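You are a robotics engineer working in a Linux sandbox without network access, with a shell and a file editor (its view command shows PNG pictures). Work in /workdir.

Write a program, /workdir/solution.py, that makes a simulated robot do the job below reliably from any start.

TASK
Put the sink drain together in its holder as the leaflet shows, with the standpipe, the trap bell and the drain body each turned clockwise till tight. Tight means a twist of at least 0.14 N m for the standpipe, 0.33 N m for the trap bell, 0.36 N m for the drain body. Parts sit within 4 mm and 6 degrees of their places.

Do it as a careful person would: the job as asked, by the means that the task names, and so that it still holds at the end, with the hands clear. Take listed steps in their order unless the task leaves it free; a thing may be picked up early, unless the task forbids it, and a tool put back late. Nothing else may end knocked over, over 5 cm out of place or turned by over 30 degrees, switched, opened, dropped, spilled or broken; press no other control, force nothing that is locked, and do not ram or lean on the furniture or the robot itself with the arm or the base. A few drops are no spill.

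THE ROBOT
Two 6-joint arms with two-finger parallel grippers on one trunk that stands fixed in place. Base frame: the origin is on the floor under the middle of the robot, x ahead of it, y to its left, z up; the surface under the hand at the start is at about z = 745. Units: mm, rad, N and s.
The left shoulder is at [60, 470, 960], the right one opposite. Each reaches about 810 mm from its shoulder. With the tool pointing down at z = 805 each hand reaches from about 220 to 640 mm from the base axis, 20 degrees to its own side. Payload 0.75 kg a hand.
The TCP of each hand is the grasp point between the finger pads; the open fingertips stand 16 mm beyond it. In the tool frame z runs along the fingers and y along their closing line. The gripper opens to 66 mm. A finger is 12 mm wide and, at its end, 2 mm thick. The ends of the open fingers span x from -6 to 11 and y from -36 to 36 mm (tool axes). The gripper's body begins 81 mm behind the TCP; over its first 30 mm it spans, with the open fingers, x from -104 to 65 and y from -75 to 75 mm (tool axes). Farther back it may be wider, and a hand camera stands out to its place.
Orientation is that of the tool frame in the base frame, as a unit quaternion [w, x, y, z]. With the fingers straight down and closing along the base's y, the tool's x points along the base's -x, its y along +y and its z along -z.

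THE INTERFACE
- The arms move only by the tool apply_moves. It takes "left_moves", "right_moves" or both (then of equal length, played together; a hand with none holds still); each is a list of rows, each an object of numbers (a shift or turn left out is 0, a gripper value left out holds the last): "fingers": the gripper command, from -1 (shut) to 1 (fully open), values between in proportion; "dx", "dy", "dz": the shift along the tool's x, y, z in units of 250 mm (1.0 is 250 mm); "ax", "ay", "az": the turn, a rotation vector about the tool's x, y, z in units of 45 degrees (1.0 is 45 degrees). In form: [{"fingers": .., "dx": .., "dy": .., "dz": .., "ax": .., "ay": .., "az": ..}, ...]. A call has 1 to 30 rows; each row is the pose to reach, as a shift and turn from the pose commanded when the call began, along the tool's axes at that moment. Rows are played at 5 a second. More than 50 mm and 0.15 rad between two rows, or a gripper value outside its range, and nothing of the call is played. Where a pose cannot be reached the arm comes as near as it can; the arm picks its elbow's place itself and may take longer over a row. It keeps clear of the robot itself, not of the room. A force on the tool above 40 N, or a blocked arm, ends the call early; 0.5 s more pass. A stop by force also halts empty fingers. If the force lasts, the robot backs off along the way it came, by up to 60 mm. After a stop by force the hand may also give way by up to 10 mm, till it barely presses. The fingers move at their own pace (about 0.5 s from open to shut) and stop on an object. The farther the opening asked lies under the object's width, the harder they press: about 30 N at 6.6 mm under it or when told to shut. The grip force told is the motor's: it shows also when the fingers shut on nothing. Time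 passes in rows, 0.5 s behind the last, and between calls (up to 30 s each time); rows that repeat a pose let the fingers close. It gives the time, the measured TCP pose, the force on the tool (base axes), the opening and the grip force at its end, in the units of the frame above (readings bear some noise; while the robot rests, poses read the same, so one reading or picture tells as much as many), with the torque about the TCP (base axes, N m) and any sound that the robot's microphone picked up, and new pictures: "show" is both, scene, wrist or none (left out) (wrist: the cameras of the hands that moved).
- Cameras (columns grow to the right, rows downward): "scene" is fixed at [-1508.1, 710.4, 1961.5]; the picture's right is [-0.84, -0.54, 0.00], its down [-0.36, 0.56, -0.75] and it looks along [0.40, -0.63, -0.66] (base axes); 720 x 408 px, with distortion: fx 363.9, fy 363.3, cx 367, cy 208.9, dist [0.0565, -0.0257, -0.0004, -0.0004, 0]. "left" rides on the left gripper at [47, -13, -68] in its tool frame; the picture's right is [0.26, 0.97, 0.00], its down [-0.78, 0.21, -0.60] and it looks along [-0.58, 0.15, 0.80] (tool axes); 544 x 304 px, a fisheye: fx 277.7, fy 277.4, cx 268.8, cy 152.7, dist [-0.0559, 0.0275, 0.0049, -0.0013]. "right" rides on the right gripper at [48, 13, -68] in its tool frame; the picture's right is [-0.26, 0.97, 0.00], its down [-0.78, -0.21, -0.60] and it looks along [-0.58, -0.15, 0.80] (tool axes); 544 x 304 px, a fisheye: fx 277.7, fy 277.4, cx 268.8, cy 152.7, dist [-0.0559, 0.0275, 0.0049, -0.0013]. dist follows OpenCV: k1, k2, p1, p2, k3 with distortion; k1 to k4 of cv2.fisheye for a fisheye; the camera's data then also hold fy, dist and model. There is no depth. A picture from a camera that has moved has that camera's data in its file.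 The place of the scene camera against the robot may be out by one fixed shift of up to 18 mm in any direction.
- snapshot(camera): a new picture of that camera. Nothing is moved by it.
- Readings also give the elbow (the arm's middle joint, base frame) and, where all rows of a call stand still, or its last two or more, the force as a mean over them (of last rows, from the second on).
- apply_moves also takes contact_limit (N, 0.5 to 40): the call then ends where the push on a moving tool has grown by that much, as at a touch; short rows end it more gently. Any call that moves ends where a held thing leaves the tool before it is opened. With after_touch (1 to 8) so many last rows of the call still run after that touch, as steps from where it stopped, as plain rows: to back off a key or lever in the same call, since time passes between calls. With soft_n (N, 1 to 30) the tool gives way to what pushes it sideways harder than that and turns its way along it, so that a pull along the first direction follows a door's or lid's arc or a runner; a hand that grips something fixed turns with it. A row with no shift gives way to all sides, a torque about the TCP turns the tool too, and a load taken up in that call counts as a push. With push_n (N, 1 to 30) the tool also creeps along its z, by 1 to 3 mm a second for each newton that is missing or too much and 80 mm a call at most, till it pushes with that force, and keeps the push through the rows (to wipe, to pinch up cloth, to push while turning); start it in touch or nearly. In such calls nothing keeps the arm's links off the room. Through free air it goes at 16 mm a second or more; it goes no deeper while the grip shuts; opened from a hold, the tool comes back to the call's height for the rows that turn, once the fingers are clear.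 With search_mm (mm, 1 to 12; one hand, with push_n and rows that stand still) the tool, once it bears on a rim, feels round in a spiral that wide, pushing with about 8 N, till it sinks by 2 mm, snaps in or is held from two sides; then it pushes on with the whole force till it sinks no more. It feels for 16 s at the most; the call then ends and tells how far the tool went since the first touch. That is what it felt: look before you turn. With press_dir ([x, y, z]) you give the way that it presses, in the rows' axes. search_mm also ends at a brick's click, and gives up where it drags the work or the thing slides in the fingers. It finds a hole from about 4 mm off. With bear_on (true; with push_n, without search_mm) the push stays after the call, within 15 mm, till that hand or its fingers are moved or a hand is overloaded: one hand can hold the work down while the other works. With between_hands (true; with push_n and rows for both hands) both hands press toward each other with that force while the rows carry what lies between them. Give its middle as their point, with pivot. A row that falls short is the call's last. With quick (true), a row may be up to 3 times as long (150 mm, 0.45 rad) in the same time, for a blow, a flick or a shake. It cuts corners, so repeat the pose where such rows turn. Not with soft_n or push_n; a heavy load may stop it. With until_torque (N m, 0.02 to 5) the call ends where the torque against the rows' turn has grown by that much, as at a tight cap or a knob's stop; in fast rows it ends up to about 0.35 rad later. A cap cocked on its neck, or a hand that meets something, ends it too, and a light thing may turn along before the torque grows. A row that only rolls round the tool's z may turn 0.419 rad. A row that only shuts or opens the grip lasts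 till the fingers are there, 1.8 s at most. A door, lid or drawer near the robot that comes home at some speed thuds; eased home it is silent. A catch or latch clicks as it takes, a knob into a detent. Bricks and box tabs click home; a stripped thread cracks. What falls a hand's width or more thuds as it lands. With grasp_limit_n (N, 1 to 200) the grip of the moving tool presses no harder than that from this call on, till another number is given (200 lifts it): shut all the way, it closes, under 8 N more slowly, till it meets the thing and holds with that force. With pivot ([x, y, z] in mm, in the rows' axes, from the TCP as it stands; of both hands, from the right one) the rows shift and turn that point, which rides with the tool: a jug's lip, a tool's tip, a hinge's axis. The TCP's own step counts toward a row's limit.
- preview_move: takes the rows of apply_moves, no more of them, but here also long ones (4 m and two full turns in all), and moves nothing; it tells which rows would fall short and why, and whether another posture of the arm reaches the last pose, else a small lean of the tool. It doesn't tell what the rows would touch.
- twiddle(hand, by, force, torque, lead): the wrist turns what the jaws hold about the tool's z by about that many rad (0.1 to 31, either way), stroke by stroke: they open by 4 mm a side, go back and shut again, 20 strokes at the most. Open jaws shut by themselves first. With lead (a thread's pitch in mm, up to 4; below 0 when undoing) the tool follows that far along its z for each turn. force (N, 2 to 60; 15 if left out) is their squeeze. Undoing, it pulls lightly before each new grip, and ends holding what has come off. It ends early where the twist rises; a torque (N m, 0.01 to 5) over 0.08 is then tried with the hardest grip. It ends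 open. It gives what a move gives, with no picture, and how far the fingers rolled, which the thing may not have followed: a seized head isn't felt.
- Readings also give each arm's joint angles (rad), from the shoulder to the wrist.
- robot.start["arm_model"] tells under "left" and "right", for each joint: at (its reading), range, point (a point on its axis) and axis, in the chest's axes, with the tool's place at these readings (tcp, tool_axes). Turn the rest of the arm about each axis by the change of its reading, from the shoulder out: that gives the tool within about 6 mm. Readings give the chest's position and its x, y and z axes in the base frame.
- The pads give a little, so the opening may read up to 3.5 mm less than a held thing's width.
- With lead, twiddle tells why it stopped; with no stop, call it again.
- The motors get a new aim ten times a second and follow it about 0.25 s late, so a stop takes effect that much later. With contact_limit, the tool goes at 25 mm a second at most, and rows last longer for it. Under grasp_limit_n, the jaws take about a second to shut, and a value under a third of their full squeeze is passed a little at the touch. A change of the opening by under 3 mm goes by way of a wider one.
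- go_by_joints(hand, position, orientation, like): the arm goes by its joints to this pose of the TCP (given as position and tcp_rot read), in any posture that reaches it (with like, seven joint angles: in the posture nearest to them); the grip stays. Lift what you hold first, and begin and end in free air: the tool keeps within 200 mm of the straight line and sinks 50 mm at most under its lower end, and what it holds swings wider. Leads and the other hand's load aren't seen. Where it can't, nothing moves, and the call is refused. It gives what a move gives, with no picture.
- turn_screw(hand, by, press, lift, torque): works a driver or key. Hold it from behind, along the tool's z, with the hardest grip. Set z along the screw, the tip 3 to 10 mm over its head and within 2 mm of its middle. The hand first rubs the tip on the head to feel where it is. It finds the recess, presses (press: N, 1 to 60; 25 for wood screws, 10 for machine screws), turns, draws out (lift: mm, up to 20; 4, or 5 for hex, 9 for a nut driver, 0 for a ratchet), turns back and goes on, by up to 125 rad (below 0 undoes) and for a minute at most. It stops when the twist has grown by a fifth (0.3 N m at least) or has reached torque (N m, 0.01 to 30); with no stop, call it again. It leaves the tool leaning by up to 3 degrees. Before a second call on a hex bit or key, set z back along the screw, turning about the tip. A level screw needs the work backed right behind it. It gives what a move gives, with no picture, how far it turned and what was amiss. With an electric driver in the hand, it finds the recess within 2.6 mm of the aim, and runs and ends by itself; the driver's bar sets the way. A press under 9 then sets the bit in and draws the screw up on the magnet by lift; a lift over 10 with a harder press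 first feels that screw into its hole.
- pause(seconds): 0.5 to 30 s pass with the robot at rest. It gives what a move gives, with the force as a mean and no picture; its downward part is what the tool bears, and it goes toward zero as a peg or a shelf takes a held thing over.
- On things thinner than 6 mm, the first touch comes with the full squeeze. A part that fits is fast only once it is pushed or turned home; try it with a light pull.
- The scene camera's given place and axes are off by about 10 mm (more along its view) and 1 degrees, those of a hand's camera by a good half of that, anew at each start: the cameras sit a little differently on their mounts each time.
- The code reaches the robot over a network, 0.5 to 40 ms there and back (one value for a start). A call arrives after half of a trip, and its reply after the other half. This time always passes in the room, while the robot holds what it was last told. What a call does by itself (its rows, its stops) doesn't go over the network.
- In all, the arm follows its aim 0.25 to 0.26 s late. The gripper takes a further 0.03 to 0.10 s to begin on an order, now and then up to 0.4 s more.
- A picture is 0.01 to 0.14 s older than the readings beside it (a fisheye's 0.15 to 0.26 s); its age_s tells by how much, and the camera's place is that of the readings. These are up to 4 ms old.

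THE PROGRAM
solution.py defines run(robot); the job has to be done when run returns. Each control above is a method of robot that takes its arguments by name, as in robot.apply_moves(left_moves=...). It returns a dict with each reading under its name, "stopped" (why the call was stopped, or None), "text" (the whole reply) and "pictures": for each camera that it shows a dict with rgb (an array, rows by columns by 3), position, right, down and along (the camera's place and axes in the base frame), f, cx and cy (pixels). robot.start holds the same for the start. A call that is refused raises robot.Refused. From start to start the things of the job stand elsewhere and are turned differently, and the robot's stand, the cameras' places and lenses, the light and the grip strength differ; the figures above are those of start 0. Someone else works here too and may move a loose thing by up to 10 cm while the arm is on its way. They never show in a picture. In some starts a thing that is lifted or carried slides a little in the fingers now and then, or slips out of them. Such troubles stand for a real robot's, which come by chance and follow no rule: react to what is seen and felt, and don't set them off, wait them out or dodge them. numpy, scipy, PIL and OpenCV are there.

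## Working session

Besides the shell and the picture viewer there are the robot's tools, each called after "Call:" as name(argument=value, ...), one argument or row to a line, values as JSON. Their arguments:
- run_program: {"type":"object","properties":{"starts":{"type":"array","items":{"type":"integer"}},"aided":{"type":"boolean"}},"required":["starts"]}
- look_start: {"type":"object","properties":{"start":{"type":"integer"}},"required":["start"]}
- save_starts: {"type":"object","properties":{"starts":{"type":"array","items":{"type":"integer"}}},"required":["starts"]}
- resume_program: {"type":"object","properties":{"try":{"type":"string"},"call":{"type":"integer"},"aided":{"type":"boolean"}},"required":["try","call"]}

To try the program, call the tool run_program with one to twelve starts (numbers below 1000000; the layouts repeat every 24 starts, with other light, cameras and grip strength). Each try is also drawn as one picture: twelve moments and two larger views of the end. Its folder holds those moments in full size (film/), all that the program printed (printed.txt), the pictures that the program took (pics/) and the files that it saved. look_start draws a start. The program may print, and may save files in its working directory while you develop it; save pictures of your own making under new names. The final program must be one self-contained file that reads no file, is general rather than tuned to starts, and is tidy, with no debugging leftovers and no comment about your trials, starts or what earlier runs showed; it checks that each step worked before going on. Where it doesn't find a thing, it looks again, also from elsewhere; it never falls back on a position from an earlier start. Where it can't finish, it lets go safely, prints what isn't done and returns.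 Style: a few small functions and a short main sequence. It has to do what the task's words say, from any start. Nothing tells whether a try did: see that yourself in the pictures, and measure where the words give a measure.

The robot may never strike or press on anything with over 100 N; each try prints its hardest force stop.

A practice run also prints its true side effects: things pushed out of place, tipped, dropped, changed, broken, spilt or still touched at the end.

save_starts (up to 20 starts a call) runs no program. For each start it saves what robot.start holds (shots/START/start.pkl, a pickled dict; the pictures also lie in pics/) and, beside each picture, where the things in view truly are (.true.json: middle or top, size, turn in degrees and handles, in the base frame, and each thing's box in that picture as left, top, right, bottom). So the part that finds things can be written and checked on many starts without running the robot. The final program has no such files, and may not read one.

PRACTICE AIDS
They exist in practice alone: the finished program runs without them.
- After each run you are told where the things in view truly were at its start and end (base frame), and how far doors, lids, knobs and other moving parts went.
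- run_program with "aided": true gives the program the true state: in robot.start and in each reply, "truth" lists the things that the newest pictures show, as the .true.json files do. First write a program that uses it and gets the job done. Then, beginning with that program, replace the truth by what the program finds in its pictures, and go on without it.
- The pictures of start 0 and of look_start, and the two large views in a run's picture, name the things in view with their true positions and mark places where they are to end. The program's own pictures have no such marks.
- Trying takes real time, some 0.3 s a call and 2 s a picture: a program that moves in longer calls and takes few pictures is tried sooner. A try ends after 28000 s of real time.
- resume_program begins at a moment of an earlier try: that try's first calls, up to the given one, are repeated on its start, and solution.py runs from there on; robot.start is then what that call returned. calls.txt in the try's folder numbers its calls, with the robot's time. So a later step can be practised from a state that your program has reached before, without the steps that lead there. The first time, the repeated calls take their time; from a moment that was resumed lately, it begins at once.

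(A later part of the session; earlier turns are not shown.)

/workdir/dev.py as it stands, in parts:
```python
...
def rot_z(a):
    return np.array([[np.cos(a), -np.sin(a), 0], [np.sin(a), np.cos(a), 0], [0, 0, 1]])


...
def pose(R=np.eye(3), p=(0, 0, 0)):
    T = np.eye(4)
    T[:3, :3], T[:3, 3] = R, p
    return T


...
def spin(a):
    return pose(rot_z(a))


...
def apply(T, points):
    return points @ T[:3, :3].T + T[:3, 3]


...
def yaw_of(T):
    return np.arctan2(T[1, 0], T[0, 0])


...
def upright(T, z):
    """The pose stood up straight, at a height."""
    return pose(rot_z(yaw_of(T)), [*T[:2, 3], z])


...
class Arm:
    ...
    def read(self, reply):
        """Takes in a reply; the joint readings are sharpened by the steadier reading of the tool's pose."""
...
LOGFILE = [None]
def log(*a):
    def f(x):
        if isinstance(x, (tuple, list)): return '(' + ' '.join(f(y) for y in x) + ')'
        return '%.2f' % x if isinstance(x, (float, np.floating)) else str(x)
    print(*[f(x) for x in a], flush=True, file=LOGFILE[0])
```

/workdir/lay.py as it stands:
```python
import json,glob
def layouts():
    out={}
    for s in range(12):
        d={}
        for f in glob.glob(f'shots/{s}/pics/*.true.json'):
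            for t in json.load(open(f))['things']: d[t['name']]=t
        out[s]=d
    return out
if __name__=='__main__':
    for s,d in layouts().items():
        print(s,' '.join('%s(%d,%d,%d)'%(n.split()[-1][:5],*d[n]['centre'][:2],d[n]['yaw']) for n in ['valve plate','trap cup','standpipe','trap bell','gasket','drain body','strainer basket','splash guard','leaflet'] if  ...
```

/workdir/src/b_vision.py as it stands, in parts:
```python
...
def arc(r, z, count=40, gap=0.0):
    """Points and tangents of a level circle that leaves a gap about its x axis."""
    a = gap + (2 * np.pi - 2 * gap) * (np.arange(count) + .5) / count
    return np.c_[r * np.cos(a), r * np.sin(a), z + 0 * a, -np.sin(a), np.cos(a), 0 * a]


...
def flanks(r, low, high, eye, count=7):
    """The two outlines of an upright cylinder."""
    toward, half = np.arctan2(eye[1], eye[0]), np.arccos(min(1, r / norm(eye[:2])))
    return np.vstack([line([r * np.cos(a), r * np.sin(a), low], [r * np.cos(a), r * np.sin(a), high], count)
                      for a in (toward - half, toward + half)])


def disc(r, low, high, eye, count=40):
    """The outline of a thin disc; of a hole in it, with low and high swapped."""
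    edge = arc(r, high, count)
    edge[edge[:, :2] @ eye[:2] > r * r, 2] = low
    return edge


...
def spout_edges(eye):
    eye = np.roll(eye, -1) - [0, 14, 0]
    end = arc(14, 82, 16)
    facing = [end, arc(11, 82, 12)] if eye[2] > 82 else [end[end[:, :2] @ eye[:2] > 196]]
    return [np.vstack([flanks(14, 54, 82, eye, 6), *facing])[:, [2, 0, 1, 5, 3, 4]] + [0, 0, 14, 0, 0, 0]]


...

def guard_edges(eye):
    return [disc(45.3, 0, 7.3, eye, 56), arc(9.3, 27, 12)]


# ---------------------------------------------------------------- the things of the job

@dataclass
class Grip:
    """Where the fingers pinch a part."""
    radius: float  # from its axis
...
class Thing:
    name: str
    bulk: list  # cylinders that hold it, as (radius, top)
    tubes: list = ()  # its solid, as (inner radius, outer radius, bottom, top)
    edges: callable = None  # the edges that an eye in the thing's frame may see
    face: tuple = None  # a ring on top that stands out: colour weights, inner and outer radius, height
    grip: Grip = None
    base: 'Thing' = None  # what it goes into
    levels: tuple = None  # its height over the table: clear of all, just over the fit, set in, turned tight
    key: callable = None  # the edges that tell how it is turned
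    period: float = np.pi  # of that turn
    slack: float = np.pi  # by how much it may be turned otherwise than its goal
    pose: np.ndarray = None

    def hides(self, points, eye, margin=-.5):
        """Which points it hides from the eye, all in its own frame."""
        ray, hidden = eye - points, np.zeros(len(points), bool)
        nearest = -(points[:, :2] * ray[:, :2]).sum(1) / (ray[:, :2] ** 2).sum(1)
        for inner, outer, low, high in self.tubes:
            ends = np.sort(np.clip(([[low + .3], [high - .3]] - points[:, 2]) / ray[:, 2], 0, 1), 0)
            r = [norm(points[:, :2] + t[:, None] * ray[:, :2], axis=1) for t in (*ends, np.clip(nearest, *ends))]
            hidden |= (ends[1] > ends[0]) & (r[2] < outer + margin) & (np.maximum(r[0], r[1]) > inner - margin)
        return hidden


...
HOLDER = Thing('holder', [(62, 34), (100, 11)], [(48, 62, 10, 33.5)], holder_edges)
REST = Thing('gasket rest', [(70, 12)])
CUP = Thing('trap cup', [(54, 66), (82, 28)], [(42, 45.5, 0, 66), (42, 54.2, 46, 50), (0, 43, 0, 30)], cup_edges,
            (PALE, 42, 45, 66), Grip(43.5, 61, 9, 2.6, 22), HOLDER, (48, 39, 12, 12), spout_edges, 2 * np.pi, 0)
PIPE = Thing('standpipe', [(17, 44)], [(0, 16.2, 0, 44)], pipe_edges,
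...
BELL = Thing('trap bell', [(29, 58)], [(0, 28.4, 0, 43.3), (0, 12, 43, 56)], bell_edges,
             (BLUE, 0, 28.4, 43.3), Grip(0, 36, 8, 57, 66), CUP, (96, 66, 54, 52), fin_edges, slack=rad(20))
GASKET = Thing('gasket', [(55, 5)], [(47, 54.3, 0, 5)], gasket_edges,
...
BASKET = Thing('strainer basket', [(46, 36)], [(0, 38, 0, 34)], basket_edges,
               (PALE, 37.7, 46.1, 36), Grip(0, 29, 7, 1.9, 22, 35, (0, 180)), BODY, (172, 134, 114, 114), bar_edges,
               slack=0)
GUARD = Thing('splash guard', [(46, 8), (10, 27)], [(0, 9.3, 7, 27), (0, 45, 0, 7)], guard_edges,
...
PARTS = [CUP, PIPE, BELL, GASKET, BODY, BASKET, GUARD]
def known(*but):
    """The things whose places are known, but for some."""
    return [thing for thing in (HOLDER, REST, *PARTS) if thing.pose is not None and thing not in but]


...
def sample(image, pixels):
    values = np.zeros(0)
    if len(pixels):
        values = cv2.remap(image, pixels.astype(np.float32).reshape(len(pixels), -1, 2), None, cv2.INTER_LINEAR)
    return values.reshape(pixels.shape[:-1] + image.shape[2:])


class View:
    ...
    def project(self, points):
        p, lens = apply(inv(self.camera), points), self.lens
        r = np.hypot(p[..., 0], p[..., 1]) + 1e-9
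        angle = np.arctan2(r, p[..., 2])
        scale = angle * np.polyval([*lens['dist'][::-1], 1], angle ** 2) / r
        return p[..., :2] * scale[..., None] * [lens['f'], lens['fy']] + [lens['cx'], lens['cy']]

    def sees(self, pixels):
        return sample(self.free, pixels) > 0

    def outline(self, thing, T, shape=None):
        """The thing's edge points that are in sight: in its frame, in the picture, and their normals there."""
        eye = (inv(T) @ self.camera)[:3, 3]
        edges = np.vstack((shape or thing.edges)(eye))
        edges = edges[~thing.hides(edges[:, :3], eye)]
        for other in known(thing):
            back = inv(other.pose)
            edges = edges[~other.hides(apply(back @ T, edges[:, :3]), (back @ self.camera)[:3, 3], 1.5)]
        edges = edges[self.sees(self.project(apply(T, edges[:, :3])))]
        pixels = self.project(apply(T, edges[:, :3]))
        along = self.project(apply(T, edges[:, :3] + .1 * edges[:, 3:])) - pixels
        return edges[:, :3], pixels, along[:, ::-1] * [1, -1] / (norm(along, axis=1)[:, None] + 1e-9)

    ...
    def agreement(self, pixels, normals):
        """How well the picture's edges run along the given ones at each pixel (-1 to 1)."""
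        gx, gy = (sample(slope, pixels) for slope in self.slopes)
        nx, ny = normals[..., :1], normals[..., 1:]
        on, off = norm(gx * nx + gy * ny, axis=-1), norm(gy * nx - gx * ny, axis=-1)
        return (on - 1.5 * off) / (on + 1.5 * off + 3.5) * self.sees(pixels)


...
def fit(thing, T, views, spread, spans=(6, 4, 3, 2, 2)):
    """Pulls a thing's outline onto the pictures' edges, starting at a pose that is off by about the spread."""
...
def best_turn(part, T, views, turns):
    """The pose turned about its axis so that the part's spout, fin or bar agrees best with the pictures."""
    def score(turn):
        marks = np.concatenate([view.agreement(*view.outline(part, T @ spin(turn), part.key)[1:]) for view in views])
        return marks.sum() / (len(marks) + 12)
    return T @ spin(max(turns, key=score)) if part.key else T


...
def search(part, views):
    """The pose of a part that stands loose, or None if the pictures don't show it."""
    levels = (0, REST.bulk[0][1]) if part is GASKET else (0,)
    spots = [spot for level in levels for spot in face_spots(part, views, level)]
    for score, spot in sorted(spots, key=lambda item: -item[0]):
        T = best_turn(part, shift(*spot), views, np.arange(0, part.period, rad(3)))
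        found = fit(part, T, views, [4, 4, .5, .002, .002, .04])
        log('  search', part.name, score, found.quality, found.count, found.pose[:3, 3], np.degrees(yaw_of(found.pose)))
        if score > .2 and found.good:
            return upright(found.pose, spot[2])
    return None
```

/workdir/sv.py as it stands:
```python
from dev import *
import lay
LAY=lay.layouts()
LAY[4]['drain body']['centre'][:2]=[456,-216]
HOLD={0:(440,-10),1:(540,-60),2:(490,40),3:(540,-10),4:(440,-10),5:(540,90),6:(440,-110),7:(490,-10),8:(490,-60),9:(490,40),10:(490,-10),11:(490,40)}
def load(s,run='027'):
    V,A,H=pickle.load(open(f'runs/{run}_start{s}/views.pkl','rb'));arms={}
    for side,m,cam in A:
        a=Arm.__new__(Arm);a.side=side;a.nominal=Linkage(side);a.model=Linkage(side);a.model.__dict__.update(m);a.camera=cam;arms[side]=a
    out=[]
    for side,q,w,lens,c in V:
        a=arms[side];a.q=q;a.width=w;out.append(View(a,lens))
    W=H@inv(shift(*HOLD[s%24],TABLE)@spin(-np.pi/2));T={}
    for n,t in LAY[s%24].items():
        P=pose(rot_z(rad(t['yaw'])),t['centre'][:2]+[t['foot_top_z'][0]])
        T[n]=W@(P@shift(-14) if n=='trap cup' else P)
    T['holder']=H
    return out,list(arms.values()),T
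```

View /workdir/v/a.png

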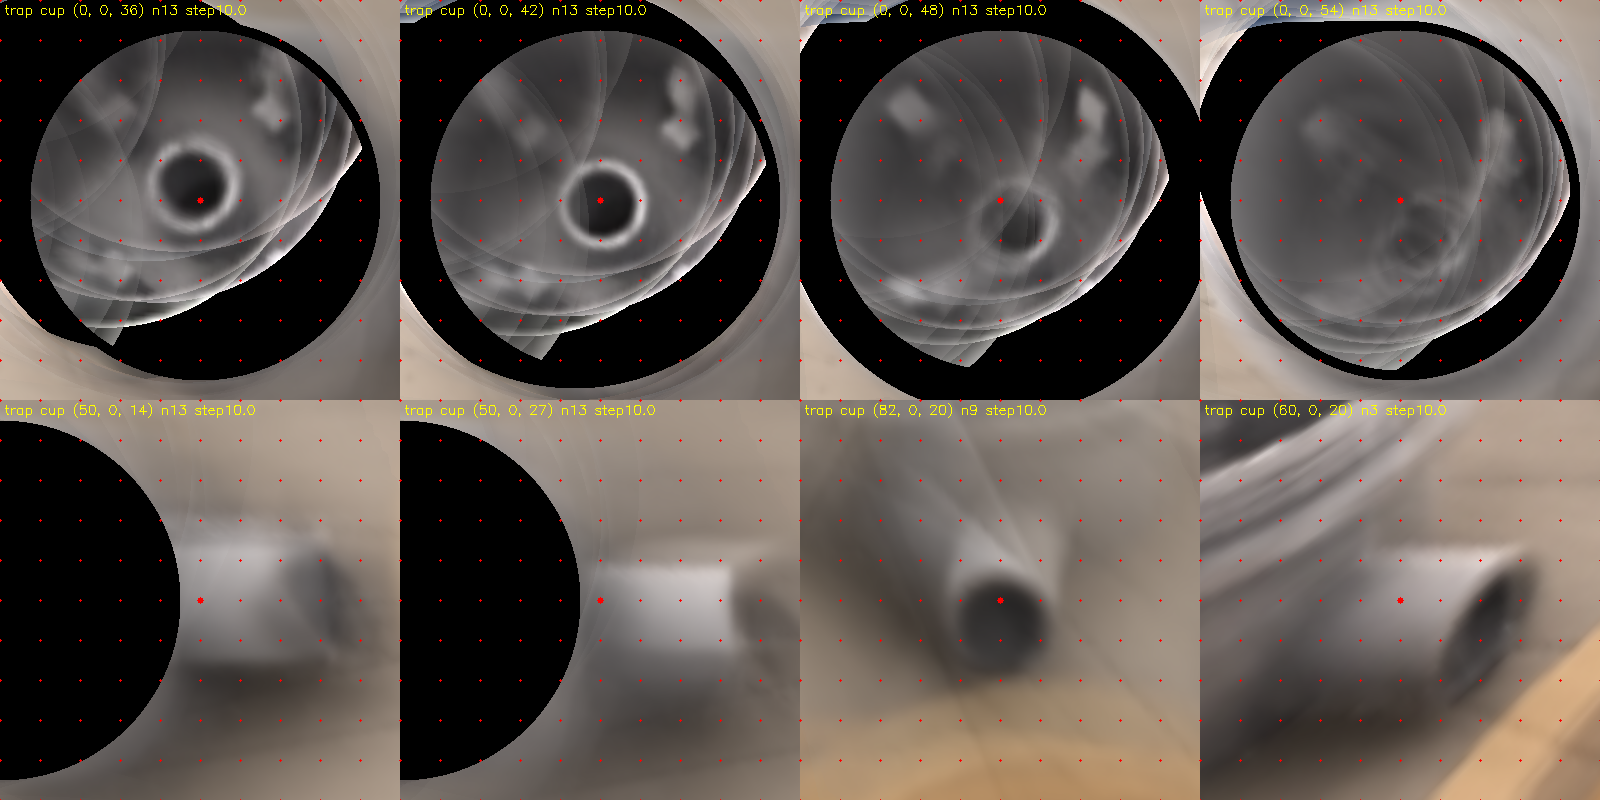

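```bash
cd /workdir; python3 - <<'E'
import re
p='src/b_vision.py';s=open(p).read()
s=s.replace('''def guard_edges(eye):
    return [disc(45.3, 0, 7.3, eye, 56), arc(9.3, 27, 12)]
''','''def guard_edges(eye):
    return [disc(45.3, 0, 7.3, eye, 56), arc(9.3, 27, 12)]


CUP_MARKS = ([[rot_z(a) @ [r, 0, 48], rot_z(a) @ [r, y, 48]] for a in rad([45, 135, 225, 315]) for r in (31, 34) for y in (-8, 8)]
             + [[(x, 0, 28), dark] for x in (66, 72, 78) for dark in ((x, 0, 0), (82, 0, 14))])
FIN_MARKS = [[light, (x, y, 51)] for x in (-18, -14, 14, 18) for y in (-3, 3) for light in ((x, 0, 58), (x, 3 * y, 43.3))]
BAR_MARKS = [[(x, 0, 36), (x, y, 36)] for x in range(-33, 34, 6) for y in (-4, 4)]
''')
s=s.replace('''    key: callable = None  # the edges that tell how it is turned
''','''    key: callable = None  # the edges that tell how it is turned
    marks: list = ()  # pairs of a light and a dark spot that tell it too
''')
s=s.replace("HOLDER, (48, 39, 12, 12), spout_edges, 2 * np.pi, 0)","HOLDER, (48, 39, 12, 12), spout_edges, CUP_MARKS, 2 * np.pi, 0)")
s=s.replace("fin_edges, slack=rad(20))","fin_edges, FIN_MARKS, slack=rad(20))")
s=s.replace("(172, 134, 114, 114), bar_edges,\n               slack=0)","(172, 134, 114, 114), bar_edges,\n               BAR_MARKS, slack=0)")
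a=s.index("    def outline(self");b=s.index("        pixels = self.project(apply(T, edges[:, :3]))\n        along")
s=s[:a]+'''    def shows(self, thing, T, points):
        """Which points of a thing at a pose are in sight."""
        hidden = thing.hides(points, (inv(T) @ self.camera)[:3, 3])
        for other in known(thing):
            back = inv(other.pose)
            hidden |= other.hides(apply(back @ T, points), (back @ self.camera)[:3, 3], 1.5)
        return ~hidden & self.sees(self.project(apply(T, points)))

    def contrast(self, thing, T):
        """How clearly the light one of each pair of marks in sight is the lighter (-1 to 1)."""
        points = np.reshape(thing.marks, (-1, 3))
        pairs = points.reshape(-1, 2, 3)[self.shows(thing, T, points).reshape(-1, 2).all(1)]
        light, dark = np.log(sample(self.image, self.project(apply(T, pairs))).mean(-1) + 8).T
        return np.tanh((light - dark) / .2)

    def outline(self, thing, T, shape=None):
        """The thing's edge points that are in sight: in its frame, in the picture, and their normals there."""
        edges = np.vstack((shape or thing.edges)((inv(T) @ self.camera)[:3, 3]))
        edges = edges[self.shows(thing, T, edges[:, :3])]
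'''+s[b:]
s=s.replace('''        marks = np.concatenate([view.agreement(*view.outline(part, T @ spin(turn), part.key)[1:]) for view in views])
        return marks.sum() / (len(marks) + 12)
''','''        edges = np.concatenate([view.agreement(*view.outline(part, T @ spin(turn), part.key)[1:]) for view in views])
        marks = np.concatenate([view.contrast(part, T @ spin(turn)) for view in views])
        return edges.sum() / (len(edges) + 12) + marks.sum() / (len(marks) + 8)
''')
s=s.replace('''        found = fit(part, T, views, [4, 4, .5, .002, .002, .04])
''','''        found = fit(part, T, views, [4, 4, .5, .002, .002, .001])
''')
s=s.replace('''            return upright(found.pose, spot[2])
''','''            return best_turn(part, upright(found.pose, spot[2]), views, rad(np.arange(-20, 21)))
''')
s=s.replace('''    eye = np.roll(eye, -1) - [0, 14, 0]
    end = arc(14, 82, 16)
    facing = [end, arc(11, 82, 12)] if eye[2] > 82 else [end[end[:, :2] @ eye[:2] > 196]]
    return [np.vstack([flanks(14, 54, 82, eye, 6), *facing])[:, [2, 0, 1, 5, 3, 4]] + [0, 0, 14, 0, 0, 0]]''','''    eye = np.roll(eye, -1) - [0, 15, 0]
    end = arc(13.3, 82, 16)
    facing = [end, arc(10.5, 82, 12)] if eye[2] > 82 else [end[end[:, :2] @ eye[:2] > 177]]
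    return [np.vstack([flanks(13.3, 54, 82, eye, 6), *facing])[:, [2, 0, 1, 5, 3, 4]] + [0, 0, 15, 0, 0, 0]]''')
open(p,'w').write(s)
E
cat src/[a-z]_*.py > dev.py
cat > t.py <<'E'
from sv import *
import dev,time,sys
LOGFILE[0]=open('/dev/null','w')
for s in range(12):
    V,A,T=load(s);t0=time.time()
    for t in (HOLDER,REST,*PARTS): t.pose=None
    HOLDER.pose=T['holder'];row=[]
    for p in sorted(PARTS,key=lambda p:-p.bulk[0][1]):
        p.pose=search(p,V[:6])
        if p.pose is None: row.append(p.name[-4:]+' NONE');continue
        e=norm(p.pose[:3,3]-T[p.name][:3,3]);y=np.degrees((yaw_of(p.pose)-yaw_of(T[p.name])+p.period/2)%p.period-p.period/2)
        row.append('%s %.1f'%(p.name[-4:],e)+(' (%+.1f)'%y if p.key else ''))
    print(s,' | '.join(row),'%.1fs'%(time.time()-t0))
E
python3 t.py
```

```text
0 body 0.7 |  cup 0.8 (+1.1) | bell 0.5 (+0.1) | pipe 0.3 | sket 1.0 (+0.1) | uard 0.5 | sket 0.2 (+0.1) 9.1s
1 body 2.8 |  cup 1.6 (+3.2) | bell 2.3 (+3.2) | pipe 2.2 | sket 5.6 (+0.2) | uard 1.6 | sket 2.9 (+0.2) 8.9s
2 body 0.7 |  cup 1.9 (+3.9) | bell 1.5 (-2.1) | pipe 2.0 | sket 0.3 (+0.9) | uard 0.2 | sket 0.4 (-0.1) 8.9s
3 body 0.7 |  cup 0.4 (+0.7) | bell 0.5 (+0.7) | pipe 0.5 | sket 1.9 (+0.7) | uard 0.4 | sket 0.7 (+0.7) 11.2s
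4 body 0.9 |  cup 0.9 (+1.4) | bell 0.7 (+0.4) | pipe 0.6 | sket 0.6 (-0.6) | uard 0.4 | sket 0.4 (+0.4) 9.6s
5 body 0.4 |  cup 1.7 (-1.0) | bell 0.9 (+2.0) | pipe 0.3 | sket 0.4 (-1.0) | uard 1.3 | sket 0.8 (+0.0) 10.0s
6 body 0.4 |  cup 0.2 (+1.7) | bell 0.2 (-5.3) | pipe 0.5 | sket 0.4 (+0.7) | uard 0.1 | sket 0.2 (-0.3) 9.9s
7 body 0.6 |  cup 0.4 (+1.7) | bell 0.8 (+0.7) | pipe 0.7 | sket 0.2 (-1.3) | uard 0.3 | sket 0.5 (-0.3) 9.8s
8 body 1.2 |  cup 0.4 (+2.2) | bell 0.9 (-0.8) | pipe 0.5 | sket 2.0 (-0.8) | uard 0.7 | sket 0.6 (+0.2) 9.8s
9 body 1.3 |  cup 1.6 (+2.0) | bell 0.4 (+1.0) | pipe 1.7 | sket 2.0 (+1.0) | uard 1.0 | sket 2.1 (-0.0) 9.9s
10 body 1.1 |  cup 1.8 (+3.0) | bell 0.9 (+3.0) | pipe 0.1 | sket 1.1 (-0.0) | uard 0.3 | sket 1.0 (-0.0) 9.9s
11 body 0.4 |  cup 0.4 (+2.2) | bell 0.8 (+2.2) | pipe 0.8 | sket 0.8 (+0.2) | uard 0.6 | sket 0.3 (+0.2) 9.9s
```

```bash
cd /workdir; grep -n "def truth_pose" -A14 src_old/y_dev.py; python3 -c "
import json;d=json.load(open('shots/0/pics/'+sorted(__import__('os').listdir('shots/0/pics'))[-1].replace('.png','.true.json').replace('.true.true','.true')))
for t in d['things'][:12]: print(t)
" | cut -c1-420; ls shots/0/pics; ls runs/023_start0 | head -30; tail -3 runs/023_start0/calls.txt | cut -c1-300
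```

```text
17:def truth_pose(robot, name, reply=None):
18-    for t in (reply or robot.start)['truth']:
19-        if t['name'] == name:
20-            T = pose(rot_z(rad(t['yaw'])), t['centre'][:2] + [t['foot_top_z'][0]])
21-            return T @ shift(-14) if name == 'trap cup' else T
22-class Counting:
23-    def __init__(s, robot): s.r = robot; s.n = 0; s.start = robot.start; s.Refused = robot.Refused
24-    def __getattr__(s, k):
25-        f = getattr(s.r, k)
26-        def g(**kw):
27-            s.n += 1
28-            o = f(**kw)
29-            for l in o['text'].split('\n'):
30-                if any(w in l for w in ('sound', 'heard', 'click', 'thud', 'crack')): log('SOUND', s.n, l)
31-            return o
{'name': 'trap cup', 'centre': [439.0, 241.0, 778.0], 'size': [136.0, 108.0, 66.0], 'yaw': -63.0, 'tilt': 0, 'foot_top_z': [745.0, 811.0], 'box': [74, 190, 104, 211]}
{'name': 'gasket', 'centre': [332.0, -247.0, 759.0], 'size': [109.0, 109.0, 5.0], 'yaw': -71.0, 'tilt': 0, 'foot_top_z': [757.0, 762.0], 'box': [178, 156, 190, 167]}
{'name': 'strainer basket', 'centre': [485.0, -254.0, 763.0], 'size': [92.0, 92.0, 36.0], 'yaw': -119.0, 'tilt': 0, 'foot_top_z': [745.0, 781.0], 'box': [163, 146, 181, 158]}
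{'name': 'splash guard', 'centre': [289.0, -50.0, 758.0], 'size': [92.0, 92.0, 27.0], 'yaw': 99.0, 'tilt': 0, 'foot_top_z': [745.0, 772.0], 'box': [155, 177, 169, 185]}
{'name': 'standpipe', 'centre': [438.0, -141.0, 767.0], 'size': [33.0, 31.0, 44.0], 'yaw': 175.0, 'tilt': 0, 'foot_top_z': [745.0, 789.0], 'box': [156, 159, 165, 168]}
{'name': 'trap bell', 'centre': [295.0, 65.0, 774.0], 'size': [58.0, 58.0, 58.0], 'yaw': -94.0, 'tilt': 0, 'foot_top_z': [745.0, 803.0], 'box': [134, 183, 148, 196]}
{'name': 'drain body', 'centre': [647.0, -311.0, 792.0], 'size': [120.0, 120.0, 95.0], 'yaw': -16.0, 'tilt': 0, 'foot_top_z': [745.0, 840.0], 'box': [148, 125, 175, 148]}
{'name': 'gasket rest', 'centre': [332.0, -247.0, 751.0], 'size': [124.0, 66.0, 12.0], 'yaw': -71.0, 'tilt': 0, 'foot_top_z': [745.0, 757.0], 'box': [178, 158, 192, 169]}
{'name': 'leaflet', 'centre': [716.0, 66.0, 878.0], 'size': [420.0, 193.0, 265.0], 'yaw': -85.0, 'tilt': 0, 'foot_top_z': [745.0, 1010.0], 'box': [21, 108, 142, 196]}
{'name': 'valve plate', 'centre': [361.0, -515.0, 750.0], 'size': [136.0, 122.0, 10.0], 'yaw': -90.0, 'tilt': 0, 'foot_top_z': [745.0, 755.0], 'box': [215, 137, 235, 148]}
{'name': 'dark post', 'centre': [525.0, -555.0, 824.0], 'size': [23.0, 23.0, 118.0], 'yaw': -90.0, 'tilt': 0, 'foot_top_z': [765.0, 883.0], 'box': [203, 112, 211, 130]}
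{'name': 'pale post', 'centre': [585.0, -555.0, 827.0], 'size': [19.0, 19.0, 124.0], 'yaw': -90.0, 'tilt': 0, 'foot_top_z': [765.0, 889.0], 'box': [196, 109, 204, 127]}
000_left.json
000_left.png
000_left.true.json
000_right.json
000_right.png
000_right.true.json
000_scene.json
000_scene.png
000_scene.true.json
calls.txt
d001_above.jpg
d002_held.jpg
d003_held.jpg
d004_in.jpg
d005_obs.jpg
film
film.png
pics
printed.txt
solution.py
603 928.4 s apply_moves
604 932.3 s apply_moves
605 933.0 s apply_moves
```

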